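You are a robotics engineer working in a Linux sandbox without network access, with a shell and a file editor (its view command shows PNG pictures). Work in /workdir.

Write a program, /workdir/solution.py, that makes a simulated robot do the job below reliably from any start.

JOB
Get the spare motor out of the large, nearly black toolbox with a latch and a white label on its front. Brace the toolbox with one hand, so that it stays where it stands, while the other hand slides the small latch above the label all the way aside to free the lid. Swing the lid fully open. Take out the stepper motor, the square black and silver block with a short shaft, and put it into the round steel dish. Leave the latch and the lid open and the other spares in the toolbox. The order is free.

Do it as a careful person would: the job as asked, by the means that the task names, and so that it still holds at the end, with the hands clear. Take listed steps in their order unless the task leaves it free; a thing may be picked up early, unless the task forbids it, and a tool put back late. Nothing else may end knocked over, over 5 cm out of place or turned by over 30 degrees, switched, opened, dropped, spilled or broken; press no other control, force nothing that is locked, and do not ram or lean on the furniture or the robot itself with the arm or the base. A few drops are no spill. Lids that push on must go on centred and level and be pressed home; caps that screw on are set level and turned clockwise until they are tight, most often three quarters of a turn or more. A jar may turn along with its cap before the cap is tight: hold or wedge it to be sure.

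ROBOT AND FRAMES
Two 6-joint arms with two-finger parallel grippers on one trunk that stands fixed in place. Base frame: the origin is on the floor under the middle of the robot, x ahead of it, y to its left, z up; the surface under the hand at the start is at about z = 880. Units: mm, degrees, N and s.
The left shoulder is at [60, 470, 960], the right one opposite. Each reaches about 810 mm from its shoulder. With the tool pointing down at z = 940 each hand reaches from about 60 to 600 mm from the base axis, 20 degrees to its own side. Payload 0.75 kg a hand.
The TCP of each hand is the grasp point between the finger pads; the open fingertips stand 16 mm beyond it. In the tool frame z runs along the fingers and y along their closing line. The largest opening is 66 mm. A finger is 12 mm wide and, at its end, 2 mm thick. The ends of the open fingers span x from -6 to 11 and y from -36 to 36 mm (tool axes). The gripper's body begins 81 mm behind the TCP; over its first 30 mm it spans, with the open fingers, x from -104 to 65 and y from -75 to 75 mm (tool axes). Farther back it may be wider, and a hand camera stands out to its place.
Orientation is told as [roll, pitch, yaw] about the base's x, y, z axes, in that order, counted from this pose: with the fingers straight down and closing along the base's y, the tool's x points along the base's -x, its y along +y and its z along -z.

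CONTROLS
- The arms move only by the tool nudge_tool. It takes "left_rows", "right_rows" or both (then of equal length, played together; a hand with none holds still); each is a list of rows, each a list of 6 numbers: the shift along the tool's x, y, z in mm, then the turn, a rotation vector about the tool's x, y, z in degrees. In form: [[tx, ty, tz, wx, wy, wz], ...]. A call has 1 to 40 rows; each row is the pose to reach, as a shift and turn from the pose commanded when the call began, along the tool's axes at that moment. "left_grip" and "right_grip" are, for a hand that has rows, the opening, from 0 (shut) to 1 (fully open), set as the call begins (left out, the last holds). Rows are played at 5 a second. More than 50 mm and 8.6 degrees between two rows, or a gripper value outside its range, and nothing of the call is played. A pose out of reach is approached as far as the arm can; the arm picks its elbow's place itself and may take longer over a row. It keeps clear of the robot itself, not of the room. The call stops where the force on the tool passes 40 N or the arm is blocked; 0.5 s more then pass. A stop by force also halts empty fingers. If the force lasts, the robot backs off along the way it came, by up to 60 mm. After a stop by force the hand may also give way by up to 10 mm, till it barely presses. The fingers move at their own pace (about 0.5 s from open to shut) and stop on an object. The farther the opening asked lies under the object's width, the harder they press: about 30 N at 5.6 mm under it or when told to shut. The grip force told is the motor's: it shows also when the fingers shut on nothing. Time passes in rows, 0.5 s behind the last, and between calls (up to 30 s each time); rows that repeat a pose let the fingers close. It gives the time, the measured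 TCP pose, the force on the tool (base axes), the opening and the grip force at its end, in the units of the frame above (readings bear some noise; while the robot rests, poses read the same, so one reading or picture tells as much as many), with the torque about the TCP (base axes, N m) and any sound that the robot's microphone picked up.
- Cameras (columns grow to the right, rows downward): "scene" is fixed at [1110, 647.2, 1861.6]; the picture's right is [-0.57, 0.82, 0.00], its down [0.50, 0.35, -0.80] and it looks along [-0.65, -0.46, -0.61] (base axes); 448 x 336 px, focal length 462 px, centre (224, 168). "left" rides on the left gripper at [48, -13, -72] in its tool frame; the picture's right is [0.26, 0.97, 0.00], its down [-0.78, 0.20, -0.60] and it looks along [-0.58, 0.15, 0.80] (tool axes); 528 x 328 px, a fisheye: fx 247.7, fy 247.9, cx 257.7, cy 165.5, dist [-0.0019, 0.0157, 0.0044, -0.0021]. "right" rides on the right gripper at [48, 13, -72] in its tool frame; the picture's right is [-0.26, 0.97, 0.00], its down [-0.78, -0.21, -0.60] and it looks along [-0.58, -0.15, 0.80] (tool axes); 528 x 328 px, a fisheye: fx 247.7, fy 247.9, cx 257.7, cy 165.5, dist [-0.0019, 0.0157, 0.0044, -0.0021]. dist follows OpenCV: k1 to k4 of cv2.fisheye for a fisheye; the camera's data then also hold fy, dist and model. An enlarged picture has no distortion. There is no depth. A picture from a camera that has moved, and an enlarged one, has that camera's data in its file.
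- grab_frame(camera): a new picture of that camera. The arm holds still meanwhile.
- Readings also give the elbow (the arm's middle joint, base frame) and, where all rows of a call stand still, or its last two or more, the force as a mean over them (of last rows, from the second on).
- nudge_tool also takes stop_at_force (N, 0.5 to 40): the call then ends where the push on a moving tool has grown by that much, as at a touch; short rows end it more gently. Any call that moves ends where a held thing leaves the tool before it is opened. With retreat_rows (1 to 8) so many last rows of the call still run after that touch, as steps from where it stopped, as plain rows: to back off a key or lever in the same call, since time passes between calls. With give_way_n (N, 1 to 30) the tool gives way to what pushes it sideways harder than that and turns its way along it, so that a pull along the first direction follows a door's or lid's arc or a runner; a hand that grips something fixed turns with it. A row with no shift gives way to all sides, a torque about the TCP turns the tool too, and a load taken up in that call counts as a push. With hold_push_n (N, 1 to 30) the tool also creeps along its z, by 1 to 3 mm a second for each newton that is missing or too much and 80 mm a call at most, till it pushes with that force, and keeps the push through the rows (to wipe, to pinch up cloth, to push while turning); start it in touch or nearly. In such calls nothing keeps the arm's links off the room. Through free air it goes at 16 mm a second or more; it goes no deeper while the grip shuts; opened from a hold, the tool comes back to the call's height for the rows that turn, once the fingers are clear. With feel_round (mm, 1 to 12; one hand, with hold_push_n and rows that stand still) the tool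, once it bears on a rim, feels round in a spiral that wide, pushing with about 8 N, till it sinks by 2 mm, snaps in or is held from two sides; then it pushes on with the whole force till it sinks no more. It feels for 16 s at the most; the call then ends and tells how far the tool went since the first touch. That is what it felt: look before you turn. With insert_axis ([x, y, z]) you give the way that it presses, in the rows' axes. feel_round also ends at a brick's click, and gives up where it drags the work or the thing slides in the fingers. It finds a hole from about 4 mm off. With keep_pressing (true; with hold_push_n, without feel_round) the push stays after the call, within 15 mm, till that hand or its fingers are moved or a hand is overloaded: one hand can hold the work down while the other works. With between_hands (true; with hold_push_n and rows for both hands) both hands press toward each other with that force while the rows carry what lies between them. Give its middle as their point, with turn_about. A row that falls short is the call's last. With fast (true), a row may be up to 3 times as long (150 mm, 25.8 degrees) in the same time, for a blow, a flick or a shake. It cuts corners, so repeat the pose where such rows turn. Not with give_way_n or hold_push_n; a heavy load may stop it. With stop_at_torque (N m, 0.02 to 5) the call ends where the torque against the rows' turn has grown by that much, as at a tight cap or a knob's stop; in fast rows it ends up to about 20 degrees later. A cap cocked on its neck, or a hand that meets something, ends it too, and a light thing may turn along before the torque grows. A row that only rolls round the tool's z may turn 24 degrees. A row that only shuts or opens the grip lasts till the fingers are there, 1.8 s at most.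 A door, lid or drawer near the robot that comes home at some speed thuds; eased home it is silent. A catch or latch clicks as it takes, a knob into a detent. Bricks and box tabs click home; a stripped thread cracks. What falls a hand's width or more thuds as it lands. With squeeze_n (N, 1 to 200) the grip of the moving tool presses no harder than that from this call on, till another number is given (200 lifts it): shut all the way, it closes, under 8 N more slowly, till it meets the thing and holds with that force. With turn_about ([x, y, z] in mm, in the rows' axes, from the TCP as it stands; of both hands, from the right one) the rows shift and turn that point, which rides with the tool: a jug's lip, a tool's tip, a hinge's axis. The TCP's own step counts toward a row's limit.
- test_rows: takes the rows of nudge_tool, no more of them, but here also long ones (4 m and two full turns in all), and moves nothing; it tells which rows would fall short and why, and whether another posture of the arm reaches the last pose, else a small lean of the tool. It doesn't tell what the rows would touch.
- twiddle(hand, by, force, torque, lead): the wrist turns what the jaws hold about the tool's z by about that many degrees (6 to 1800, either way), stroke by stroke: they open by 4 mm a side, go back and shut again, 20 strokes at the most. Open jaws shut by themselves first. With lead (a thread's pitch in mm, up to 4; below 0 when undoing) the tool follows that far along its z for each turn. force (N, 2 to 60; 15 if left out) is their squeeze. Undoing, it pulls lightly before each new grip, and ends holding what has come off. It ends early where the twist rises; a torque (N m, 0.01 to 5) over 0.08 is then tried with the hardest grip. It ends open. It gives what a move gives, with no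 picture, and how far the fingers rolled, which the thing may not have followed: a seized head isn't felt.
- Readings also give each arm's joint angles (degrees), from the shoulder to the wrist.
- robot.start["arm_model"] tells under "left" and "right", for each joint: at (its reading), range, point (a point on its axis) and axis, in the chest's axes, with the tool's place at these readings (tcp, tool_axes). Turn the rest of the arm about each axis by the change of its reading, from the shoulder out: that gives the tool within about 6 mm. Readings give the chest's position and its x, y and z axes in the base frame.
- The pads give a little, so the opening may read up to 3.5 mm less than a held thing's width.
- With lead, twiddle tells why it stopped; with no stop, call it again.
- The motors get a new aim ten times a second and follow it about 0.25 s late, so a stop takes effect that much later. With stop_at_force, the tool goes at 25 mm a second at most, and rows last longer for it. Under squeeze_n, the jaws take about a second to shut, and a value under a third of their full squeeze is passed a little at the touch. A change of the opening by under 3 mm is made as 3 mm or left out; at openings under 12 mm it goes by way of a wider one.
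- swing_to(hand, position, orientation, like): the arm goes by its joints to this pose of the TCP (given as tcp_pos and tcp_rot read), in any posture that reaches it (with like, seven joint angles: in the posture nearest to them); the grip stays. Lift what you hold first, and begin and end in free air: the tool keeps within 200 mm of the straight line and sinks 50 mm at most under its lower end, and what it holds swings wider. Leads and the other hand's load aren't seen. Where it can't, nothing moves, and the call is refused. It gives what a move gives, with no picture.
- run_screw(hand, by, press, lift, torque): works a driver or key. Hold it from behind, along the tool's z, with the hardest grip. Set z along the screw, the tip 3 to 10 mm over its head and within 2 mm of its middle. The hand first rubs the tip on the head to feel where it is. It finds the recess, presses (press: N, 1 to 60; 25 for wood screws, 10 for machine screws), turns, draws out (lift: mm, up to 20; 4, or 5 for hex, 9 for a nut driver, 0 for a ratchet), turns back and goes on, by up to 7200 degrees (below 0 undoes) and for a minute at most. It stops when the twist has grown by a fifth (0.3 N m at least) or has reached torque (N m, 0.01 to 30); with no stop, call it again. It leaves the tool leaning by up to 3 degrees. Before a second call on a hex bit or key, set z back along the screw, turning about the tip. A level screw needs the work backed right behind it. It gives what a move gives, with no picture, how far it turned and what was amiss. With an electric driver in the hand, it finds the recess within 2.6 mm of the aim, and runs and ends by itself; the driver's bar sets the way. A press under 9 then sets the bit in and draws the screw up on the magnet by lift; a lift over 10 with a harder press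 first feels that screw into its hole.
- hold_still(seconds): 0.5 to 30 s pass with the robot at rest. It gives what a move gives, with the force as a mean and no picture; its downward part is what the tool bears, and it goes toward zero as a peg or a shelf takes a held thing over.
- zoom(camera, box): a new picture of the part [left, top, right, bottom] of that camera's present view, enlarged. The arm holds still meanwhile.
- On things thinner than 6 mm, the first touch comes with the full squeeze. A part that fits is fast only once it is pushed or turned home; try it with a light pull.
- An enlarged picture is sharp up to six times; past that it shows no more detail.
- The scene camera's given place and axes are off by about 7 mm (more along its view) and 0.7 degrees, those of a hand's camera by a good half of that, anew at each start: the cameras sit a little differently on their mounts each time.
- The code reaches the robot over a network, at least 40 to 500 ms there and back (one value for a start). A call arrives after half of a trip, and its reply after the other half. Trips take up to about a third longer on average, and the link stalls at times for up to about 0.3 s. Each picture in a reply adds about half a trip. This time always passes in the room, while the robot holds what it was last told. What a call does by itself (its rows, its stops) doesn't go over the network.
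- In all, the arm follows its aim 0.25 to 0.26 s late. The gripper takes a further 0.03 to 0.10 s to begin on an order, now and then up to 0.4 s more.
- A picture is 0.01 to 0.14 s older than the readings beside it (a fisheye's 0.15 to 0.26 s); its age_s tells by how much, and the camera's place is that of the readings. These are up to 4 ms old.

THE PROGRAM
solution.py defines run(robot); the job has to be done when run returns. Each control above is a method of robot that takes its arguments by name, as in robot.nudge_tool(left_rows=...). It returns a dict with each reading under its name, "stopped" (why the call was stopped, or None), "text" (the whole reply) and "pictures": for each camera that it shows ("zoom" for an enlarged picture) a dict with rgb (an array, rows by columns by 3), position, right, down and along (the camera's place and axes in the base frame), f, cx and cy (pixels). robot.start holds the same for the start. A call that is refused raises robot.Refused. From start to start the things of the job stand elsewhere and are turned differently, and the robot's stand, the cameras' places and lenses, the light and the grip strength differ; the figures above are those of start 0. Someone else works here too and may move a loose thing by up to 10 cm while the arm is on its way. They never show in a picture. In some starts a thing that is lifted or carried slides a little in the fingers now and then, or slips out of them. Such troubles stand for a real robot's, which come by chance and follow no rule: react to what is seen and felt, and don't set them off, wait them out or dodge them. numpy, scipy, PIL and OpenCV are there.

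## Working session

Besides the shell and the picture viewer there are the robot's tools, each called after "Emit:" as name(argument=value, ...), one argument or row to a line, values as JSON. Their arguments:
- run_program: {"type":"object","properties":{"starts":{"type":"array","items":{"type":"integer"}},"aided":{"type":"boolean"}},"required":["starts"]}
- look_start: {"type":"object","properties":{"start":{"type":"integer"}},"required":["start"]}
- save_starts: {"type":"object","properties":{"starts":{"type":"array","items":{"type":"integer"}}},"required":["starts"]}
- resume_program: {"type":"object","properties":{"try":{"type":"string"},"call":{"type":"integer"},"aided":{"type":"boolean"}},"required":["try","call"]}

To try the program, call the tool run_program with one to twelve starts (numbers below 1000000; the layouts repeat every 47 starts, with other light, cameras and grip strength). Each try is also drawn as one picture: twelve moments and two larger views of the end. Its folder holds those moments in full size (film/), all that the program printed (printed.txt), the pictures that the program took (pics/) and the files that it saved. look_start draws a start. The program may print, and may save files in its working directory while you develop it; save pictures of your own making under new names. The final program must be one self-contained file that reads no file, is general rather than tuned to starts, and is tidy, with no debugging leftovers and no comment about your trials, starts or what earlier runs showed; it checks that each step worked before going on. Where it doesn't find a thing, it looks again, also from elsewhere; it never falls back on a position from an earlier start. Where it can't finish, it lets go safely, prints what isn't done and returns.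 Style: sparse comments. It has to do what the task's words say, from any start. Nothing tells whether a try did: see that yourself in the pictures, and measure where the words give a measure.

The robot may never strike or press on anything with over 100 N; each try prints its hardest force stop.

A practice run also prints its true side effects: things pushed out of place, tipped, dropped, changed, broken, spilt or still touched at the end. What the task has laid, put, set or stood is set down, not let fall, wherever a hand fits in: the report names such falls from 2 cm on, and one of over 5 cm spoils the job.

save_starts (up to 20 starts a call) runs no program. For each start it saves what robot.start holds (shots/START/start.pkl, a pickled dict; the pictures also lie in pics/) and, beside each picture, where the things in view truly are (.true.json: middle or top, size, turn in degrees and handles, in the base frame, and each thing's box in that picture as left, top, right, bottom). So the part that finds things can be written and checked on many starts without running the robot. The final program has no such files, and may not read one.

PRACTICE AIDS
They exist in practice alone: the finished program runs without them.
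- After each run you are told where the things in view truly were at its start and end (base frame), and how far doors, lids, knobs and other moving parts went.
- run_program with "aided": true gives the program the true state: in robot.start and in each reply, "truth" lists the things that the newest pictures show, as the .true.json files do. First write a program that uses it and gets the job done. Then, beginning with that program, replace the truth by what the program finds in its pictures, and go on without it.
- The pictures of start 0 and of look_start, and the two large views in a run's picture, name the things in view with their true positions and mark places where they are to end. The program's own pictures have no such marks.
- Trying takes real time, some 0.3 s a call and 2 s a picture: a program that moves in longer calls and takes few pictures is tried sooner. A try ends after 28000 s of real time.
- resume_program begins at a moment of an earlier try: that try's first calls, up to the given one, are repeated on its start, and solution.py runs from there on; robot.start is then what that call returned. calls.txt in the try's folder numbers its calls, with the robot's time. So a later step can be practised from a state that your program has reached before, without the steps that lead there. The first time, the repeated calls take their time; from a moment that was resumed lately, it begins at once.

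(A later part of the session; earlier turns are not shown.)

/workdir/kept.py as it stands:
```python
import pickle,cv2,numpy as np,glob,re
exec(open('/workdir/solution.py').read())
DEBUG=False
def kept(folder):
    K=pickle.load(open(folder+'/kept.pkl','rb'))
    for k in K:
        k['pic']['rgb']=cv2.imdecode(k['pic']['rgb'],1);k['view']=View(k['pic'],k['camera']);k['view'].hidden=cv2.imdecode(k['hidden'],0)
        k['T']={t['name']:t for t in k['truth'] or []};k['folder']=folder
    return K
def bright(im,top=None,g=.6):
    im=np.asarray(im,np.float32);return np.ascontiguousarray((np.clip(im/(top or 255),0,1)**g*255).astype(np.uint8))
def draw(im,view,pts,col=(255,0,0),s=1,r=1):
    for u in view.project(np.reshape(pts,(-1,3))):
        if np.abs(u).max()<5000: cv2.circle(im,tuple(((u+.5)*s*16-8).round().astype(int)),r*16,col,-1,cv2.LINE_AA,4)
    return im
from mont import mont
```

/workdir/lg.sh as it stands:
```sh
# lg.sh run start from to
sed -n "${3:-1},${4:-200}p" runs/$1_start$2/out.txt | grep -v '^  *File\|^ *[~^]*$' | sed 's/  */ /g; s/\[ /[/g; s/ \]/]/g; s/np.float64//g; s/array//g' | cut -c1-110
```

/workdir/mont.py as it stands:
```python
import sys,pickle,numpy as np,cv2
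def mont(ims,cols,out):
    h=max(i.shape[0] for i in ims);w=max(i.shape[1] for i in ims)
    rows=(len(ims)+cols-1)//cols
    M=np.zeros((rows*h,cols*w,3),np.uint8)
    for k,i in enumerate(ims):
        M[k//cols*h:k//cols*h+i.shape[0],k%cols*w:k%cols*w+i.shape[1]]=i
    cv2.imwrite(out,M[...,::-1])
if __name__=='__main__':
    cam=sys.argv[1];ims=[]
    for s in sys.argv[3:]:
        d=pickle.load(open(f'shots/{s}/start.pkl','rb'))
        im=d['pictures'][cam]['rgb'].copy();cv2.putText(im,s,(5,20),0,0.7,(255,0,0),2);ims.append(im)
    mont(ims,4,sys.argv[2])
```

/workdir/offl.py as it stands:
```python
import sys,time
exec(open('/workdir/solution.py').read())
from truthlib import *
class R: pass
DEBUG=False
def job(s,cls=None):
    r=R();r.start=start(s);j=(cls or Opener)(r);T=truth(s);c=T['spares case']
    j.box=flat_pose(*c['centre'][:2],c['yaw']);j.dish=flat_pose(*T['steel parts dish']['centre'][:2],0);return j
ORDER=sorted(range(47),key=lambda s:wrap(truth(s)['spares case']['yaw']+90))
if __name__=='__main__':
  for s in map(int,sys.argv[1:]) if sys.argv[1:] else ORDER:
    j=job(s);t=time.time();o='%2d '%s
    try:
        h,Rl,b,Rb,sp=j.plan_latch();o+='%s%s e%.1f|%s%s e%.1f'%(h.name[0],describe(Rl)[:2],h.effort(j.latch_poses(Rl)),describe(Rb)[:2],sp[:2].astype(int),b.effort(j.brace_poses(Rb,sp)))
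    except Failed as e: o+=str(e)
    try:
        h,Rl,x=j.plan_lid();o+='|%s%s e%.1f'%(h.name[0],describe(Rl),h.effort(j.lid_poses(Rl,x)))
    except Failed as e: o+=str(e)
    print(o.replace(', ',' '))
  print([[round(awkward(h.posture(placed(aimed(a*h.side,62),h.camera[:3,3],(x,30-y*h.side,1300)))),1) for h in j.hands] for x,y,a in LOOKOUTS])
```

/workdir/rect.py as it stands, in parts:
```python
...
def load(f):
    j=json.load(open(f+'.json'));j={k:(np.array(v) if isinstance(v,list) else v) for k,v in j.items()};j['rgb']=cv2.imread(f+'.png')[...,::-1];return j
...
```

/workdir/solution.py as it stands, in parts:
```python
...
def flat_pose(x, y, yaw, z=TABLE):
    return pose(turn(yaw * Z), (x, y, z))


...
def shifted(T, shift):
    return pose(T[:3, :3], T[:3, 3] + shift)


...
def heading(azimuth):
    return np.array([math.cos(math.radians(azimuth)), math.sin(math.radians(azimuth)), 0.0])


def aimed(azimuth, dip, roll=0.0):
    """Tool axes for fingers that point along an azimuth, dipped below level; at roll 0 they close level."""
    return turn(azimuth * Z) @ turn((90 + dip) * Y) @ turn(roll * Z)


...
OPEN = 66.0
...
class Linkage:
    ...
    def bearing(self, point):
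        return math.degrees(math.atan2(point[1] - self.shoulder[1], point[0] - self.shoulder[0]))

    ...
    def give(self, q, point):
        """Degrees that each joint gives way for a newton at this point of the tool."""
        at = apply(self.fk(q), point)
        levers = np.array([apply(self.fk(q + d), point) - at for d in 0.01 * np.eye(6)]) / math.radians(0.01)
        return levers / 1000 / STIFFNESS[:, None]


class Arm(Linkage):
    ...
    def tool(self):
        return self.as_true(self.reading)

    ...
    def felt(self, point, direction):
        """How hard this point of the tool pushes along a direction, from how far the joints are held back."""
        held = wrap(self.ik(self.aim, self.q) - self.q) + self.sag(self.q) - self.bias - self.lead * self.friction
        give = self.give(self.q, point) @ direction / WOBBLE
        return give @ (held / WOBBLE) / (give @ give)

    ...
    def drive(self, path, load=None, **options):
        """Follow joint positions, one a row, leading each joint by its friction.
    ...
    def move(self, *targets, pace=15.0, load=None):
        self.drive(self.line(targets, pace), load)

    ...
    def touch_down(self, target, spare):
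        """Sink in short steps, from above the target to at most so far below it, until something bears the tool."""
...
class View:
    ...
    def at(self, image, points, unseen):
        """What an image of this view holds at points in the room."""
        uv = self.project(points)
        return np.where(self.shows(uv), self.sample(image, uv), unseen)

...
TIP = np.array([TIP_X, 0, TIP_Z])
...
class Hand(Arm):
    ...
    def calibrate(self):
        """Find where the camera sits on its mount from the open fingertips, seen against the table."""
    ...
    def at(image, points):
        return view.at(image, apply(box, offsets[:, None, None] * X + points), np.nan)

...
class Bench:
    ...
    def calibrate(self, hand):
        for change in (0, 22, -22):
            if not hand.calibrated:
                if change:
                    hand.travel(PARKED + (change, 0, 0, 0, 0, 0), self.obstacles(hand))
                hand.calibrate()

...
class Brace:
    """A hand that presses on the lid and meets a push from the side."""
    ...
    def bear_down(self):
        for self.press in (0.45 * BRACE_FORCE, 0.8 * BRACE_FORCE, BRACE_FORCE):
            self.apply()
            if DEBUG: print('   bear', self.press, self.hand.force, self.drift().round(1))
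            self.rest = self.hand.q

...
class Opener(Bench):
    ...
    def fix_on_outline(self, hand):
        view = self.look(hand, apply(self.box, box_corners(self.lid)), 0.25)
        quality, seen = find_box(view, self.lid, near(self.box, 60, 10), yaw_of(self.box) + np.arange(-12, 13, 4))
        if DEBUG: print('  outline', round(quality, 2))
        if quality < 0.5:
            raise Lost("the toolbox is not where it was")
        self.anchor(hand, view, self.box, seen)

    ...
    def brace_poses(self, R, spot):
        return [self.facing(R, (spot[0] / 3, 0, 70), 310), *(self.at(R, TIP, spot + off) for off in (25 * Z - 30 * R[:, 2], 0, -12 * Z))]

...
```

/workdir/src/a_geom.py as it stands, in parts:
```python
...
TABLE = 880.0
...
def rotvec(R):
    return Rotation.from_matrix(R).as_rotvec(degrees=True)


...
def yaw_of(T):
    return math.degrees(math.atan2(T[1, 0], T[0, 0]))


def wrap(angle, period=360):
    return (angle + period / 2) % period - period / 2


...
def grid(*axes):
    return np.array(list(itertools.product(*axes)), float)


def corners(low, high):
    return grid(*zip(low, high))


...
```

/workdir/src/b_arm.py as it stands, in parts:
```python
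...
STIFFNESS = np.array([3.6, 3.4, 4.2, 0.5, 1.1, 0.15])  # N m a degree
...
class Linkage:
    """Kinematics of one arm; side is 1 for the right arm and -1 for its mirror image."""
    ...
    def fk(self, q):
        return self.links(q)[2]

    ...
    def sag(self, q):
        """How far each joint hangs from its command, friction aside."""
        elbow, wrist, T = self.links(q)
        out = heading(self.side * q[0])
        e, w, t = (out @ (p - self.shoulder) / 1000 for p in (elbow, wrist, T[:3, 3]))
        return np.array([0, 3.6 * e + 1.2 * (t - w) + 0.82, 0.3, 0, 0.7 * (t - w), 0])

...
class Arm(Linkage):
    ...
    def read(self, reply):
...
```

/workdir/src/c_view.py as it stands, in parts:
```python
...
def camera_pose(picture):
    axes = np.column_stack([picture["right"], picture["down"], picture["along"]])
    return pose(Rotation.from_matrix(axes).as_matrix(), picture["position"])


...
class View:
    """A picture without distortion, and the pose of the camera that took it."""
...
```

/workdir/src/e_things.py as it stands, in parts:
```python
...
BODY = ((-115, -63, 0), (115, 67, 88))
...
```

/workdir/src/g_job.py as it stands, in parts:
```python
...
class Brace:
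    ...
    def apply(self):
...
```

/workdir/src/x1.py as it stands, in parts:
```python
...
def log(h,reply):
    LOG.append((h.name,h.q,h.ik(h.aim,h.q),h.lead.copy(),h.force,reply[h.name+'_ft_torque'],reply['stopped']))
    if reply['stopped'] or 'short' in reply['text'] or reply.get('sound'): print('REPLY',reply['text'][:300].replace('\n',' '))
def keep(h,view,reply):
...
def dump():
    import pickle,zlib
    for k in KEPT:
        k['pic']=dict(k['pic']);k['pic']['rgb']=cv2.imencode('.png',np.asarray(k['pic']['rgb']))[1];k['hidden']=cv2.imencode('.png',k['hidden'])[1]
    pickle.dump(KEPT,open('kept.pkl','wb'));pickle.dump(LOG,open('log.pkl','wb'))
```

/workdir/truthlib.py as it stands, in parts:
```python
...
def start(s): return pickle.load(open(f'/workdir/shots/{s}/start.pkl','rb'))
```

View /workdir/v/a.png

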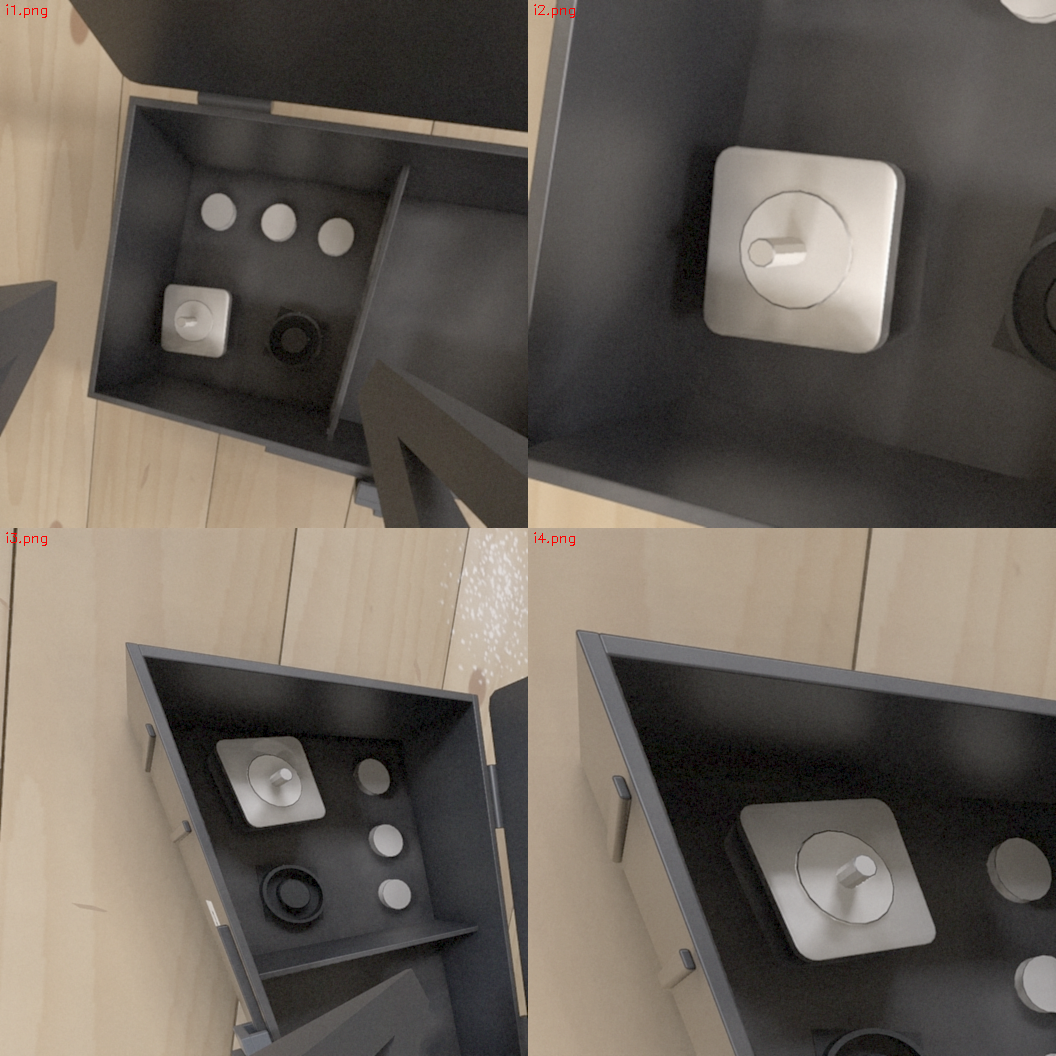

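```bash
cd /workdir && cat truthlib.py; cat > t5.py <<'E'
exec(open('offl.py').read().split("if __name__")[0])
o=[]
for s in ORDER:
    j=job(s);m=apply(j.box,(-84,-21,50));d=j.dish[:3,3]
    D=lambda p:[round(np.linalg.norm((p-h.shoulder)[:2])) for h in j.hands]
    o.append('%2d b(%d,%d,%d) d(%d,%d) m%s d%s'%(s,*j.box[:2,3],yaw_of(j.box),*d[:2],D(m),D(d)))
print('\n'.join(o).replace(', ',','))
E
python3 t5.py
```

```text
import json,pickle,numpy as np
def truth(s):
    T={}
    for c in ['scene','left','right']:
        for t in json.load(open(f'/workdir/shots/{s}/pics/000_{c}.true.json'))['things']: T[t['name']]=t
    return T
def start(s): return pickle.load(open(f'/workdir/shots/{s}/start.pkl','rb'))
21 b(419,-8,172) d(303,271) m[648,647] d[780,314]
39 b(423,47,180) d(332,311) m[699,601] d[827,315]
41 b(384,62,-172) d(306,320) m[694,552] d[827,288]
20 b(371,-45,-167) d(327,172) m[605,614] d[695,400]
27 b(424,26,-156) d(378,300) m[699,583] d[833,361]
42 b(419,-28,-154) d(490,182) m[655,614] d[781,518]
40 b(380,-22,-146) d(323,197) m[637,571] d[717,379]
17 b(459,-31,-145) d(389,240) m[680,630] d[783,401]
24 b(409,-138,-136) d(404,358) m[566,665] d[897,362]
19 b(339,-119,-134) d(450,137) m[534,607] d[721,513]
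 7 b(363,-60,-131) d(319,266) m[595,568] d[780,330]
34 b(510,-55,-121) d(453,342) m[688,649] d[902,413]
15 b(384,-85,-114) d(373,180) m[580,579] d[721,427]
22 b(446,-66,-105) d(379,187) m[625,593] d[730,426]
10 b(499,-124,-103) d(473,413) m[615,670] d[975,417]
 5 b(541,-82,-99) d(418,209) m[670,664] d[768,443]
30 b(369,-143,-95) d(434,95) m[507,605] d[678,530]
 8 b(461,-37,-92) d(517,283) m[644,570] d[881,494]
 9 b(499,-89,-91) d(466,303) m[627,633] d[873,439]
23 b(442,-97,-91) d(416,231) m[584,604] d[786,429]
12 b(351,-22,-87) d(356,328) m[594,488] d[851,328]
36 b(388,-154,-81) d(357,197) m[493,619] d[730,403]
 0 b(454,-78,-74) d(320,214) m[584,589] d[732,365]
 4 b(374,-75,-72) d(329,223) m[540,542] d[743,365]
28 b(409,-149,-71) d(305,270) m[496,624] d[780,316]
16 b(368,-172,-70) d(441,141) m[452,627] d[720,503]
35 b(412,-11,-69) d(356,235) m[610,509] d[765,378]
14 b(491,-96,-68) d(449,249) m[584,625] d[817,447]
11 b(417,-170,-65) d(441,266) m[476,648] d[829,432]
13 b(445,-142,-65) d(336,173) m[515,637] d[700,405]
46 b(582,-105,-64) d(403,129) m[635,690] d[690,484]
44 b(549,-113,-62) d(474,215) m[603,674] d[800,486]
18 b(569,-105,-58) d(482,250) m[617,682] d[835,476]
29 b(433,-102,-58) d(372,242) m[529,599] d[777,386]
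33 b(512,-172,-52) d(305,126) m[522,702] d[644,422]
37 b(445,-52,-52) d(427,349) m[569,565] d[897,386]
 6 b(505,-157,-44) d(359,109) m[514,691] d[652,469]
26 b(553,-124,-43) d(354,262) m[570,692] d[789,360]
 3 b(579,-120,-42) d(426,245) m[590,705] d[803,430]
31 b(509,-139,-34) d(343,151) m[515,686] d[682,426]
32 b(492,-154,-28) d(361,178) m[484,696] d[714,419]
 1 b(512,-112,0) d(473,213) m[499,706] d[798,486]
45 b(406,-31,5) d(317,326) m[488,591] d[836,295]
25 b(441,-85,10) d(340,123) m[462,663] d[656,446]
 2 b(439,-57,19) d(288,200) m[477,651] d[708,353]
43 b(569,-219,24) d(412,52) m[483,863] d[630,546]
38 b(561,20,29) d(298,104) m[614,673] d[621,437]
```

```bash
cd /workdir && cat > src/y1.py <<'E'
def run(robot):
    import io,contextlib,traceback
    buf=io.StringIO()
    with contextlib.redirect_stdout(buf):
        try: go(robot)
        except Exception as e: traceback.print_exc(file=buf);err=repr(e)
        else: err='ok'
        finally: dump()
    open('out.txt','w').write(buf.getvalue());print(err)
def case(robot):
    r=robot.grab_frame(camera='scene');c=[t for t in r['truth'] if t['name']=='spares case'][0];return flat_pose(*c['centre'][:2],c['yaw'])
def go(robot):
    global JOB
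    j=JOB=Opener(robot);h=j.right;j.calibrate(h);j.box=case(robot)
    for dip,spot in ((80,(0,0,105)),(60,(0,0,105)),(45,(0,0,105)),(30,(60,0,105)),(60,(60,-48,105))):
        j.box=case(robot)
        spot=np.array(spot,float);R=aimed(h.bearing(apply(j.box,spot))-yaw_of(j.box),dip)
        lookout,above,on,_=j.brace_poses(R,spot)
        h.opening=OPEN
        if dip==80: j.go(h,lookout);j.fix_on_outline(h)
        h.opening=0.;j.go(h,shifted(on,40*Z))
        print('dip',dip,h.touch_down(on,16),(h.tool-on)[:3,3].round(1))
        b=Brace(h);b.bear_down()
        side=np.cross(Z,heading(h.bearing(h.tool[:3,3])));p0=h.tool;b0=j.box
        for d in (2,4,6,8,11,14):
            h.move(shifted(p0,d*side),pace=20,load=h.give(h.q,TIP)@(-14*Z+d*0.7*side))
            print(' d',d,'went',((h.tool-p0)[:3,3]@side).round(1),'felt',h.felt(TIP,side).round(1),h.felt(TIP,-Z).round(1),h.force)
        b1=case(robot);print(' box',(b1-b0)[:2,3]@side[:2],yaw_of(b1)-yaw_of(b0))
        h.drive([h.q]*2,0);h.move(shifted(h.tool,40*Z))
E
cat src/[a-h]_*.py src/x1.py src/y1.py | sed "s/if DEBUG: print('   touch.*/pass/" > solution.py
```

```text
(no output)
```

Emit:
run_program(
  starts=[12],
  aided=true,
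)

```text
start 12: the program ran to its end; ended at 127 s after 102 calls; force stops 0; side effects: spares case was pushed out of place; picture: runs/018_start12/film.png
truly, at the start (base frame, mm): spares case middle [351.0, -22.0, 924.0], turned -87.0 degrees; spares case latch middle [280.0, -26.0, 965.0], slid to 0.0 (shut 0.0, open 26.0); spares case lid middle [353.0, -22.0, 977.0], turned to -0.0 degrees (shut 0.0, open 96.0); steel parts dish middle [356.0, 328.0, 901.0], turned 97.0 degrees; frame corner middle [534.0, 300.0, 889.0], turned -90.0 degrees; glass wash jar middle [590.0, 470.0, 925.0], turned -90.0 degrees; wire brush middle [590.0, 690.0, 900.0], turned -87.0 degrees
truly, at the end (base frame, mm): spares case middle [299.0, 11.0, 924.0], turned -87.0 degrees; spares case latch middle [228.0, 8.0, 965.0], slid to 0.0 (shut 0.0, open 26.0); spares case lid middle [301.0, 12.0, 977.0], turned to -0.0 degrees (shut 0.0, open 96.0); steel parts dish middle [356.0, 328.0, 901.0], turned 97.0 degrees; frame corner screw middle [503.0, 322.0, 902.0], turned to 0.0 degrees (shut 0.0, open 1440.0); frame corner middle [534.0, 300.0, 889.0], turned -90.0 degrees; glass wash jar middle [590.0, 470.0, 925.0], turned -90.0 degrees; wire brush middle [590.0, 690.0, 900.0], turned -87.0 degrees
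truly, parts that move: spares case latch slides from 0 (shut) to 26 (open) mm: 0 at the start, 0 to 0 on the way, 0 at the end; spares case lid turns from 0 (shut) to 96 (open) degrees: -0 at the start, -0 to -0 on the way, -0 at the end; frame corner screw turns from 0 (shut) to 1440 (open) degrees: 0 at the start, 0 to 0 on the way, 0 at the end
ok
```

```bash
cd /workdir && sh lg.sh 018 12
```

```text
calib right [2.1 -0.2 0.8] [1. 1.]
 outline 0.9
 anchor right [1. 1.5 -0.8] [-1.2 -0.4 1.] 2 2
dip 80 True [0.3 -0.5 2.7]
 bear 6.3 [7.9 12.1 23.5] [-0.1 -0.1 -0.]
 bear 11.200000000000001 [10.1 14.7 28.] [0.1 -0.1 -0.]
 bear 14.0 [5.2 8.5 26.4] [-0. -0. -0.1]
 d 2 went 0.1 felt 1.8 13.9 [12.4 14.2 31.7]
 d 4 went 0.2 felt 3.7 13.7 [15.3 15. 31.]
 d 6 went 0.3 felt 5.5 13.4 [13.5 8.6 27.3]
 d 8 went 1.6 felt 6.6 13.3 [7.5 -5.3 20.2]
 d 11 went 16.8 felt 4.8 12.8 [-0.5 -13. 14.4]
 d 14 went 25.2 felt 4.8 12.8 [3.4 -7.9 20.]
 box 25.529923325027884 -1.0
dip 60 True [1.2 0.8 4.5]
 bear 6.3 [0.5 1.8 11.7] [-0.1 -0.1 0.]
 bear 11.200000000000001 [8.1 14.2 22.1] [-0. -0.1 0.]
 bear 14.0 [8.1 16.7 28.4] [0. -0. -0.1]
 d 2 went 0.0 felt 2.1 13.9 [12.1 13.8 26.]
 d 4 went 0.1 felt 4.1 13.9 [10.6 7.9 24.7]
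 d 6 went 0.7 felt 6.1 13.9 [7.1 -3.5 17.5]
 d 8 went 1.7 felt 7.5 13.7 [14.7 9.1 27.1]
 d 11 went 11.0 felt 7.0 13.5 [11.7 3.1 25.3]
 d 14 went 22.0 felt 5.1 13.4 [6. -1.1 19.5]
 box 22.817254543001766 -1.0
dip 45 True [0.5 1.5 5.8]
 bear 6.3 [3.3 3.4 15.4] [0.1 -0.1 -0.1]
 bear 11.200000000000001 [3.2 7.5 19.4] [-0.8 -0.1 -0.]
 bear 14.0 [5.3 11.1 27.4] [-0.3 -0.3 -0.1]
 d 2 went 2.8 felt 0.4 13.9 [6.3 10. 24.5]
 d 4 went 7.7 felt 0.6 13.1 [-2.8 -9.2 16.]
 d 6 went 9.4 felt 2.3 13.0 [-0.9 -5.5 18.8]
 d 8 went 12.3 felt 2.4 13.0 [3.9 5.1 23.7]
 d 11 went 21.4 felt 0.7 13.1 [-3.9 -7.9 17.1]
 d 14 went 25.3 felt 1.8 13.0 [-3.7 -8.7 14.]
 box 0.0 0.0
REPLY time_s: 83.0 left_tcp_pos: [300.3, 469.7, 1157.6] left_tcp_rot: [-0.1, 0.5, 0.1] left_ft_force: [0.4, 0.
dip 30 True [-1.7 -0.4 7.]
REPLY time_s: 88.6 left_tcp_pos: [300.3, 469.7, 1157.6] left_tcp_rot: [-0.1, 0.5, 0.1] left_ft_force: [0.6, -0
 bear 6.3 [1.6 3.6 9.9] [-1.1 0.2 -0.1]
 bear 11.200000000000001 [3.4 6.1 16.] [-1. -1.2 -0.1]
 bear 14.0 [3.4 4.7 19.1] [-1. -1.7 -0.]
 d 2 went 4.4 felt -2.0 12.5 [2.3 5.2 19.]
 d 4 went 8.5 felt -2.5 11.9 [0.8 2.7 18.6]
 d 6 went 11.9 felt -2.5 11.3 [1.4 7.4 24.4]
 d 8 went 15.9 felt -2.6 11.0 [0.4 5.7 19.5]
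 d 11 went 22.1 felt 2.7 13.7 [-2.1 1.3 15.2]
 d 14 went 22.2 felt -1.0 5.3 [-3.1 -1.9 11.9]
 box 0.0 0.0
dip 60 True [0.4 0.8 1.]
 bear 6.3 [-0.9 1.5 12.3] [-0. -0.1 -0.1]
 bear 11.200000000000001 [-1. 2.9 17.] [-0.7 0.1 -0.5]
 bear 14.0 [1. 5. 24.1] [-1.6 0.2 -0.4]
 d 2 went 4.9 felt 0.1 12.7 [2.5 5.5 28.5]
 d 4 went 9.0 felt 0.2 11.6 [-4. -9.1 21.1]
 d 6 went 9.5 felt 1.9 11.5 [-2.5 -6.4 21.8]
 d 8 went 16.0 felt 0.9 10.1 [-5.3 -14. 14.7]
 d 11 went 23.6 felt -0.1 9.1 [-4.8 -9.5 17.3]
 d 14 went 28.4 felt 0.8 8.3 [1.9 4.2 4.3]
 box 23.258704954733787 2.0
```

```bash
cd /workdir && python3 - <<'E'
s=open('src/y1.py').read()
s=s[:s.index('def go(robot)')]+'''def go(robot):
    global JOB
    j=JOB=Opener(robot);h=j.right;j.calibrate(h);j.box=case(robot);sg=1;first=True
    for dip,roll,op in ((55,0,0),(50,0,0),(45,0,0),(45,0,66),(45,45,0),(45,90,0),(45,135,0),(45,165,0),(35,165,0),(35,90,0),(25,90,0),(25,165,0)):
        j.box=case(robot)
        spot=np.array((40,0,105.) if roll<100 else (70,0,105.));R=aimed(h.bearing(apply(j.box,spot))-yaw_of(j.box),dip,roll)
        on=j.at(R,TIP,spot)
        if first: j.go(h,j.brace_poses(R,spot)[0]);j.fix_on_outline(h);first=False
        h.opening=float(op)
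        try: j.go(h,shifted(on,40*Z))
        except Failed as e: print(dip,roll,e);continue
        h.touch_down(on,16);dz=(h.tool-on)[2,3].round(1)
        b=Brace(h);b.bear_down()
        side=sg*np.cross(Z,heading(h.bearing(h.tool[:3,3])));p0=h.tool;b0=j.box;sg=-sg;F=[];f0=h.felt(TIP,side)
        for d in (2,4,6,8,10,12):
            h.move(shifted(p0,3*side),pace=20,load=h.give(h.q,TIP)@(-14*Z+d*0.8*side))
            F.append(round(float(h.felt(TIP,side)-f0),1));went=(h.tool-p0)[:3,3]@side
            if went>7: break
        b1=case(robot);print(dip,roll,op,'dz',dz,'went %.0f box %.0f'%(went,(b1-b0)[:2,3]@side[:2]),F)
        h.drive([h.q]*2,0);h.move(shifted(h.tool,40*Z))
'''
open('src/y1.py','w').write(s)
E
cat src/[a-h]_*.py src/x1.py src/y1.py | sed "s/if DEBUG: print('   \(touch\|bear\).*/pass/; s/reply\['text'\]\[:300\]/reply['text'][-200:]/" > solution.py
```

```text
(no output)
```

Emit:
run_program(
  starts=[12],
  aided=true,
)

```text
start 12: the program ran to its end; ended at 199 s after 163 calls; force stops 0; side effects: none; picture: runs/019_start12/film.png
truly, at the start (base frame, mm): spares case middle [351.0, -22.0, 924.0], turned -87.0 degrees; spares case latch middle [280.0, -26.0, 965.0], slid to 0.0 (shut 0.0, open 26.0); spares case lid middle [353.0, -22.0, 977.0], turned to -0.0 degrees (shut 0.0, open 96.0); steel parts dish middle [356.0, 328.0, 901.0], turned 97.0 degrees; frame corner middle [534.0, 300.0, 889.0], turned -90.0 degrees; glass wash jar middle [590.0, 470.0, 925.0], turned -90.0 degrees; wire brush middle [590.0, 690.0, 900.0], turned -87.0 degrees
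truly, at the end (base frame, mm): spares case middle [351.0, -21.0, 924.0], turned -87.0 degrees; spares case latch middle [280.0, -24.0, 965.0], slid to 0.0 (shut 0.0, open 26.0); spares case lid middle [353.0, -21.0, 977.0], turned to -0.0 degrees (shut 0.0, open 96.0); steel parts dish middle [356.0, 328.0, 901.0], turned 97.0 degrees; frame corner screw middle [503.0, 322.0, 902.0], turned to 0.0 degrees (shut 0.0, open 1440.0); frame corner middle [534.0, 300.0, 889.0], turned -90.0 degrees; glass wash jar middle [590.0, 470.0, 925.0], turned -90.0 degrees; wire brush middle [590.0, 690.0, 900.0], turned -87.0 degrees
truly, parts that move: spares case latch slides from 0 (shut) to 26 (open) mm: 0 at the start, 0 to 0 on the way, 0 at the end; spares case lid turns from 0 (shut) to 96 (open) degrees: -0 at the start, -0 to -0 on the way, -0 at the end; frame corner screw turns from 0 (shut) to 1440 (open) degrees: 0 at the start, 0 to 0 on the way, 0 at the end
Failed('the right hand cannot reach')
```

```bash
cd /workdir && cat runs/019_start12/out.txt | cut -c1-220
```

```text
calib right [ 2.1 -0.2  0.8] [1. 1.]
  outline 0.93
  anchor right [ 4.7  0.2 -5.1] [-1.1 -0.5  1.7] 7 2
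55 0 0 dz 0.6 went 3 box 3 [3.2, 4.3, 5.7, 7.3, 8.6, 8.4]
50 0 0 dz 1.2 went 3 box 4 [3.7, 4.7, 6.5, 7.1, 7.9, 9.4]
45 0 0 dz 1.8 went 8 box 0 [0.9, 1.1, 0.7, 1.6]
45 0 66 dz 1.9 went 8 box 0 [0.9, 2.0, 2.3]
45 45 0 dz 1.0 went 7 box 0 [3.9, 3.9, 5.7, 5.2, 6.1, 6.5]
45 90 0 dz -1.4 went 4 box 1 [3.7, 5.5, 4.5, 5.5, 6.8, 8.5]
45 135 0 dz 1.4 went 5 box 0 [3.6, 5.4, 5.0, 5.9, 6.9, 8.1]
45 165 0 dz 2.3 went 8 box 0 [0.1, 0.6, 1.1, 1.8]
Traceback (most recent call last):
  File "solution.py", line 1236, in run
    try: go(robot)
         ~~^^^^^^^
  File "solution.py", line 1254, in go
    h.touch_down(on,16);dz=(h.tool-on)[2,3].round(1)
    ~~~~~~~~~~~~^^^^^^^
  File "solution.py", line 315, in touch_down
    self.move(shifted(target, 24 * Z))
    ~~~~~~~~~^^^^^^^^^^^^^^^^^^^^^^^^^
  File "solution.py", line 303, in move
    self.drive(self.line(targets, pace), load)
               ~~~~~~~~~^^^^^^^^^^^^^^^
  File "solution.py", line 297, in line
    raise Failed(f"the {self.name} hand cannot reach")
<run_path>.Failed: the right hand cannot reach
```

```bash
cd /workdir && cat > t6.py <<'E'
exec(open('offl.py').read().split("if __name__")[0])
o=[]
for s in ORDER:
    j=job(s);p=start(s)['pictures']['scene'];v=View(p,camera_pose(p))
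    xs=np.arange(100,400,3.);ys=np.arange(-250,400,10.)
    W=v.at(v.woody,grid(xs,ys,[TABLE]),0).reshape(len(xs),-1)
    prof=np.percentile(W,70,axis=1);k=np.argmax(prof[3:]-prof[:-3]);e=xs[k]+4
    cx=apply(j.box,corners(*BODY))[:,0].min()
    o.append('%d:e%d c%d o%d'%(s,e,j.box[0,3]-e,cx-e))
print(' | '.join(o))
E
python3 t6.py; grep -n "latch \[" runs/015_start42/out.txt | sed 's/  */ /g' | cut -c1-90 | head -40
```

```text
21:e215 c204 o80 | 39:e227 c196 o81 | 41:e236 c148 o25 | 20:e209 c162 o35 | 27:e245 c179 o48 | 42:e317 c102 o-28 | 40:e233 c147 o16 | 17:e215 c244 o113 | 24:e266 c143 o16 | 19:e215 c124 o-1 | 7:e221 c142 o19 | 34:e191 c319 o205 | 15:e233 c151 o46 | 22:e206 c240 o149 | 10:e332 c167 o79 | 5:e269 c272 o191 | 30:e278 c91 o18 | 8:e218 c243 o176 | 9:e287 c212 o147 | 23:e233 c209 o144 | 12:e257 c94 o25 | 36:e230 c158 o77 | 0:e218 c236 o143 | 4:e230 c144 o48 | 28:e230 c179 o81 | 16:e230 c138 o39 | 35:e290 c122 o21 | 14:e182 c309 o207 | 11:e266 c151 o45 | 13:e227 c218 o112 | 46:e269 c313 o205 | 44:e278 c271 o161 | 18:e227 c342 o227 | 29:e233 c200 o85 | 33:e248 c264 o144 | 37:e230 c215 o95 | 6:e296 c209 o82 | 26:e206 c347 o219 | 3:e254 c325 o197 | 31:e254 c255 o124 | 32:e215 c277 o145 | 1:e224 c288 o173 | 45:e185 c221 o100 | 25:e155 c286 o161 | 2:e224 c215 o84 | 43:e149 c420 o287 | 38:e233 c328 o194
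32: latch [-13.2 -68.4 77.9] 0.1 [ 13. -10. -2.2] brace 0.0 0.0
33: latch [-11. -68. 78.7] 0.3 [10.3 -8. -5.5] brace 0.0 0.0
34: latch [-10.7 -68.4 79.8] 1.3 [ 15.5 -10.6 -3. ] brace 0.0 0.0
35: latch [-10.6 -69. 79.9] 2.5 [-9.1 9.6 -0.5] brace 0.3 1.5
36: latch [-10.3 -68. 80. ] 3.5 [-5.5 8.9 1.6] brace 0.3 1.5
37: latch [-10. -67.7 80.4] 4.5 [-8. 12.1 1.4] brace 0.4 2.7
38: latch [ -9.6 -67.4 80.1] 5.4 [4.6 1.9 3.2] brace 0.4 2.7
39: latch [ -8.4 -68.6 79.7] 6.1 [ 21.9 -14. -4.4] brace 0.4 2.7
40: latch [ -8.1 -68.9 79.7] 7.2 [ 22.6 -10.5 -1.4] brace 1.3 4.3
41: latch [ -7.7 -69.1 79.6] 8.3 [-3.7 12.7 -1.1] brace 1.4 5.5
42: latch [ -7.5 -68.6 79.8] 9.5 [-4.8 14.2 -0.3] brace 1.4 5.5
43: latch [ -6.3 -68.3 79.7] 10.1 [13.2 0.3 7.9] brace 1.4 6.7
44: latch [ -4.8 -69.3 79.6] 10.7 [17.8 -3.6 -5.3] brace 1.4 6.7
45: latch [ -2.6 -69.4 79.8] 11.0 [24.4 -7.1 -3.2] brace 1.4 6.7
46: latch [ -1.2 -69.5 79.6] 11.7 [20.8 -4.4 -2.8] brace 2.5 7.7
47: latch [ 3.2 -69.7 79.7] 11.1 [24.9 -6.7 0.3] brace 2.5 7.7
48: latch [ 6.7 -70.2 79.5] 11.1 [24.4 -7.4 -4.2] brace 2.5 7.7
49: latch [ 9.4 -70.7 79.8] 11.3 [23.5 -5.9 -2.2] brace 2.5 7.7
50: latch [ 12. -70.3 80. ] 11.5 [ 1.3 15.7 2.9] brace 2.5 7.7
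51: latch [ 14.9 -68.9 80. ] 11.4 [ 5.2 12.7 3.2] brace 2.5 7.7
52: latch [ 25.2 -69.9 79.9] 7.9 [19.3 -8. -3.1] brace 1.5 6.4
```

```bash
cd /workdir && python3 - <<'E'
s=open('src/y1.py').read()
s=s[:s.index('def go(robot)')]+'''def go(robot):
    global JOB
    j=JOB=Opener(robot);h=j.right;j.calibrate(h);j.box=case(robot);sg=1;first=True
    for dip,roll,op,x in ((56,0,0,40),(56,0,66,40),(45,60,66,40),(45,90,66,40),(35,90,66,40),(35,-90,66,40),(35,60,66,40),(28,90,66,70),(20,90,66,100),(35,90,0,70),(12,90,66,105)):
        j.box=case(robot)
        spot=np.array((x,0,105.));R=aimed(h.bearing(apply(j.box,spot))-yaw_of(j.box),dip,roll)
        tip=TIP-np.sign(round(R[2,1],2))*Y*(op/2+1)
        on=j.at(R,tip,spot)
        if first: j.go(h,j.brace_poses(R,spot)[0]);j.fix_on_outline(h);first=False
        h.opening=float(op)
        try: j.go(h,shifted(on,40*Z));h.touch_down(on,16)
        except Failed as e: print(dip,roll,e);continue
        dz=(h.tool-on)[2,3].round(1)
        def press(F):
            h.lead=np.zeros(6);h.drive([rest]*2,h.give(rest,tip)@F)
        for N in (10,18,24):
            rest=h.q;press(-N*Z)
        side=sg*np.cross(Z,heading(h.bearing(h.tool[:3,3])));p0=h.tool;b0=j.box;sg=-sg;F=[];f0=h.force;rest=h.q
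        try:
          for d in (4,7,9,11,13,15,17):
            press(-24*Z+d*side);went=(h.tool-p0)[:3,3]@side
            F.append(round(float(went),1))
            if went>5: break
        except Stopped as e: print(e)
        b1=case(robot);print(dip,roll,op,'dz',dz,f0,'F',d,'box %.0f'%((b1-b0)[:2,3]@side[:2]),F,round(h.width))
        h.drive([h.q]*2,0);h.move(shifted(h.tool,40*Z))
'''
open('src/y1.py','w').write(s)
E
cat src/[a-h]_*.py src/x1.py src/y1.py | sed "s/if DEBUG: print('   \(touch\|bear\).*/pass/; s/reply\['text'\]\[:300\]/reply['text'][-200:]/" > solution.py
```

```text
(no output)
```

Emit:
run_program(
  starts=[12],
  aided=true,
)

```text
start 12: the program ran to its end; ended at 428 s after 244 calls; force stops 1, the hardest at 42 N; side effects: spares case tipped; spare fan tipped; spare idler was pushed out of place; spares case was pushed out of place; spare idler was pushed out of place; spares case is still touched; picture: runs/020_start12/film.png
truly, at the start (base frame, mm): spares case middle [351.0, -22.0, 924.0], turned -87.0 degrees; spares case latch middle [280.0, -26.0, 965.0], slid to 0.0 (shut 0.0, open 26.0); spares case lid middle [353.0, -22.0, 977.0], turned to -0.0 degrees (shut 0.0, open 96.0); steel parts dish middle [356.0, 328.0, 901.0], turned 97.0 degrees; frame corner middle [534.0, 300.0, 889.0], turned -90.0 degrees; glass wash jar middle [590.0, 470.0, 925.0], turned -90.0 degrees; wire brush middle [590.0, 690.0, 900.0], turned -87.0 degrees
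truly, at the end (base frame, mm): spares case middle [218.0, -30.0, 880.0], turned -90.0 degrees; spares case latch middle [141.0, -30.0, 852.0], slid to -0.0 (shut 0.0, open 26.0); spares case lid middle [179.0, -30.0, 916.0], turned to -0.0 degrees (shut 0.0, open 96.0); steel parts dish middle [356.0, 328.0, 901.0], turned 97.0 degrees; frame corner screw middle [503.0, 322.0, 902.0], turned to 0.0 degrees (shut 0.0, open 1440.0); frame corner middle [534.0, 300.0, 889.0], turned -90.0 degrees; glass wash jar middle [590.0, 470.0, 925.0], turned -90.0 degrees; wire brush middle [590.0, 690.0, 900.0], turned -87.0 degrees
truly, parts that move: spares case latch slides from 0 (shut) to 26 (open) mm: 0 at the start, 0 to 0 on the way, -0 at the end; spares case lid turns from 0 (shut) to 96 (open) degrees: -0 at the start, -0 to -0 on the way, -0 at the end; frame corner screw turns from 0 (shut) to 1440 (open) degrees: 0 at the start, 0 to 0 on the way, 0 at the end
ok
```

```bash
cd /workdir && cat runs/020_start12/out.txt | cut -c1-220
```

```text
calib right [ 2.1 -0.2  0.8] [1. 1.]
  outline 0.92
  anchor right [ 3.6  0.8 -5.6] [-1.1 -0.6  1.7] 7 2
REPLY ]] stops so far: 1, the hardest at 42 N stopped in row 2 (right hand): the force on the tool passed its limit at 42 N (the readings are from after the stop); the commanded pose is now the measured one
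stopped in row 2 (right hand): the force on the tool passed its limit at 42 N (the readings are from after the stop); the commanded pose is now the measured one
56 0 0 dz 0.1 [10.5 17.1 28.7] F 17 box 4 [-0.1, 0.0, 0.2, 0.4, 1.9, 3.4] 0
56 0 66 dz 0.4 [12.5 15.2 27.2] F 17 box 3 [0.5, 0.7, 0.9, 0.9, 1.6, 2.2, 2.0] 66
45 60 66 dz 5.4 [10.6 11.5 11.6] F 4 box 6 [8.3] 65
45 90 66 dz 6.7 [11.  11.   9.1] F 17 box 9 [-0.3, -0.3, 0.9, 0.9, 0.9, 4.3, 8.0] 64
35 90 66 dz 5.5 [ 7.6 11.5  6.1] F 11 box 7 [0.3, 1.3, 3.2, 7.5] 65
35 -90 66 dz 1.8 [7.1 9.9 7.2] F 9 box 7 [3.0, 3.2, 8.7] 65
35 60 66 dz 1.5 [5.3 2.6 5.6] F 9 box 8 [2.9, 4.8, 7.4] 65
REPLY ) right joints allow a turn about the tool's z of: [0.0, -350.0] chest position: [0.1, -0.0, 959.9] chest axes: [[1.0, 0.0, 0.0], [0.0, 1.0, 0.0], [0.0, 0.0, 1.0]] stops so far: 1, the hardest at 42 N
REPLY right joints allow a turn about the tool's z of: [210.0, -350.0] chest position: [0.1, -0.0, 959.9] chest axes: [[1.0, 0.0, 0.0], [0.0, 1.0, 0.0], [0.0, 0.0, 1.0]] stops so far: 1, the hardest at 42 N
28 90 66 dz -1.4 [ 3.5 -5.2 19.4] F 17 box -26 [-15.4, -14.9, -13.7, -11.0, -9.3, -7.5, -6.3] 63
20 90 66 dz -2.7 [2.9 2.7 6.4] F 4 box 72 [21.5] 66
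35 90 0 dz -5.2 [-1.   1.5  2. ] F 11 box 0 [-1.8, 0.6, 2.5, 5.4] 0
12 90 66 dz -9.8 [ 2.7 -0.6  2.6] F 4 box 0 [19.6] 66
```

```bash
cd /workdir && cat > t7.py <<'E'
exec(open('kept.py').read())
np.set_printoptions(suppress=True,precision=2,linewidth=170)
def jac(L,q):
    T=L.fk(q);J=[]
    for d in 0.01*np.eye(6):
        U=L.fk(q+d);J.append(np.r_[(U[:3,3]-T[:3,3])/1000,np.radians(rotvec(U[:3,:3]@T[:3,:3].T))]/math.radians(.01))
    return np.array(J)
for f in ['020_start12','019_start12','018_start12','015_start42','015_start38','015_start21']:
  for name in ('right','left'):
    L=Linkage(1 if name=='right' else -1);A=[];B=[];Q=[]
    for n,q,qa,lead,F,M,st in pickle.load(open('runs/%s/log.pkl'%f,'rb')):
        if n!=name or st or qa is None or q[4]<25: continue
        A.append(wrap(qa-q)+L.sag(q));B.append(-jac(L,q)@np.r_[F,M]);Q.append(q)
    if len(A)<20: continue
    A=np.array(A);B=np.array(B);o=[]
    for i in range(6):
        k,c=np.polyfit(A[:,i],B[:,i],1);o.append('%.2f%+.2f(%.2f|%.1f)'%(k,c,np.std(B[:,i]-k*A[:,i]-c),np.ptp(A[:,i])))
    print(f[:3],f[9:],name[0],len(A),' '.join(o))
L=Linkage(1)
for n,q,qa,lead,F,M,st in pickle.load(open('runs/020_start12/log.pkl','rb'))[8:16]:
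    print(q.round(1),wrap(qa-q)+L.sag(q),-jac(L,q)@np.r_[F,M]/STIFFNESS,F)
E
python3 t7.py
```

```text
020 12 r 81 0.37+0.36(1.83|8.0) 0.73+1.67(5.46|7.5) 1.62+1.60(5.44|5.0) 0.07-0.06(0.72|13.8) 0.77+0.31(2.23|4.5) 0.02-0.02(0.19|12.1)
019 12 r 54 2.64+0.58(0.52|3.4) 3.48-1.43(1.82|4.3) 7.10-1.11(1.70|2.9) 0.62-0.67(0.30|2.6) 1.81+1.00(1.62|2.9) 0.04+0.03(0.09|1.9)
018 12 r 58 2.79+0.50(0.40|2.1) 2.86-0.00(3.21|5.5) 3.51+0.57(4.46|4.1) 0.99-0.74(0.27|2.0) 0.76+2.13(2.32|3.6) 0.04+0.04(0.07|1.2)
015 42 r 24 2.63+0.24(0.62|1.4) 3.21-1.92(2.31|4.9) 5.61-0.29(2.00|2.7) 0.91-0.71(0.20|1.2) 1.80+0.44(1.69|2.2) 0.07-0.01(0.06|1.0)
015 42 l 35 3.01-0.08(1.67|2.6) 1.25-1.56(1.01|2.7) 6.25-0.34(1.26|1.6) -0.35-0.05(0.57|1.4) 1.91+0.95(2.08|2.1) -0.04+0.03(0.08|1.6)
015 38 r 50 1.53-1.54(2.49|1.7) 0.82-1.31(0.83|4.8) 1.96-3.54(2.56|5.3) 0.14+0.25(0.47|1.7) 0.66-2.45(3.11|2.1) 0.01+0.03(0.07|2.5)
015 38 l 21 1.61+0.22(0.35|0.5) 4.43-6.30(4.49|3.5) 7.31-4.20(3.38|2.6) -0.03-0.04(0.12|1.5) 2.99+0.26(2.20|2.9) 0.08-0.06(0.07|1.4)
015 21 r 23 2.62+0.32(0.61|2.3) 3.16-1.01(3.15|5.3) 7.80-3.71(2.32|2.3) 0.76-0.52(0.32|1.6) 1.83+0.76(2.28|2.2) 0.01+0.00(0.07|1.6)
015 21 l 50 3.69+1.00(2.49|2.2) 1.12-1.17(1.08|2.9) 7.20-3.35(1.72|2.2) 1.18-1.15(0.93|1.4) 5.14+0.16(2.82|2.1) 0.02+0.03(0.05|1.2)
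[ 54.6   6.  100.2  -0.5  37.9   2.8] [-0.13  2.    0.81  1.03  0.19 -0.59] [ 0.19  2.11  1.79  0.21  2.19 -0.28] [ 4.7  4.2 15.9]
[ 54.6   5.9 100.3  -0.6  37.9   2.8] [-0.3   1.81  0.97  0.79  1.19 -0.34] [-0.02  1.45  1.56 -0.24  2.71 -0.47] [4.9 7.1 9.9]
[ 54.6   5.8 100.3  -0.7  38.3   2.9] [-0.27  3.05  1.8   0.85  1.68 -0.44] [-0.04  2.76  2.9   0.21  4.87  0.44] [ 8.8 12.8 19.2]
[ 54.7   5.8 100.3  -0.7  38.7   2.9] [-0.27  3.83  2.47  0.72  2.35 -0.31] [-0.18  4.04  4.05 -0.06  6.44  0.14] [10.5 17.1 28.7]
[ 54.5   5.7 100.4  -0.3  38.9   2.8] [ 0.39  3.97  2.27  1.46  2.47 -0.17] [0.34 4.16 4.01 1.25 6.28 1.44] [12.7 13.2 29.2]
[ 54.5   5.6 100.4  -0.2  38.9   3. ] [ 0.92  5.15  1.86  2.    2.24 -0.22] [0.73 4.18 2.71 2.   3.31 1.56] [ 3.7 -4.3 27.2]
[ 54.5   5.7 100.3  -0.1  39.    3.3] [ 1.19  5.14  1.91  2.5   2.1  -0.56] [0.91 4.28 2.69 2.46 3.15 1.56] [ 3.9 -6.  27.9]
[ 54.5   5.7 100.3   0.1  39.    3.1] [ 1.5   5.14  1.91  2.8   2.11 -0.36] [1.34 4.59 3.17 3.3  3.84 1.93] [ 9.1 -4.3 31.1]
```

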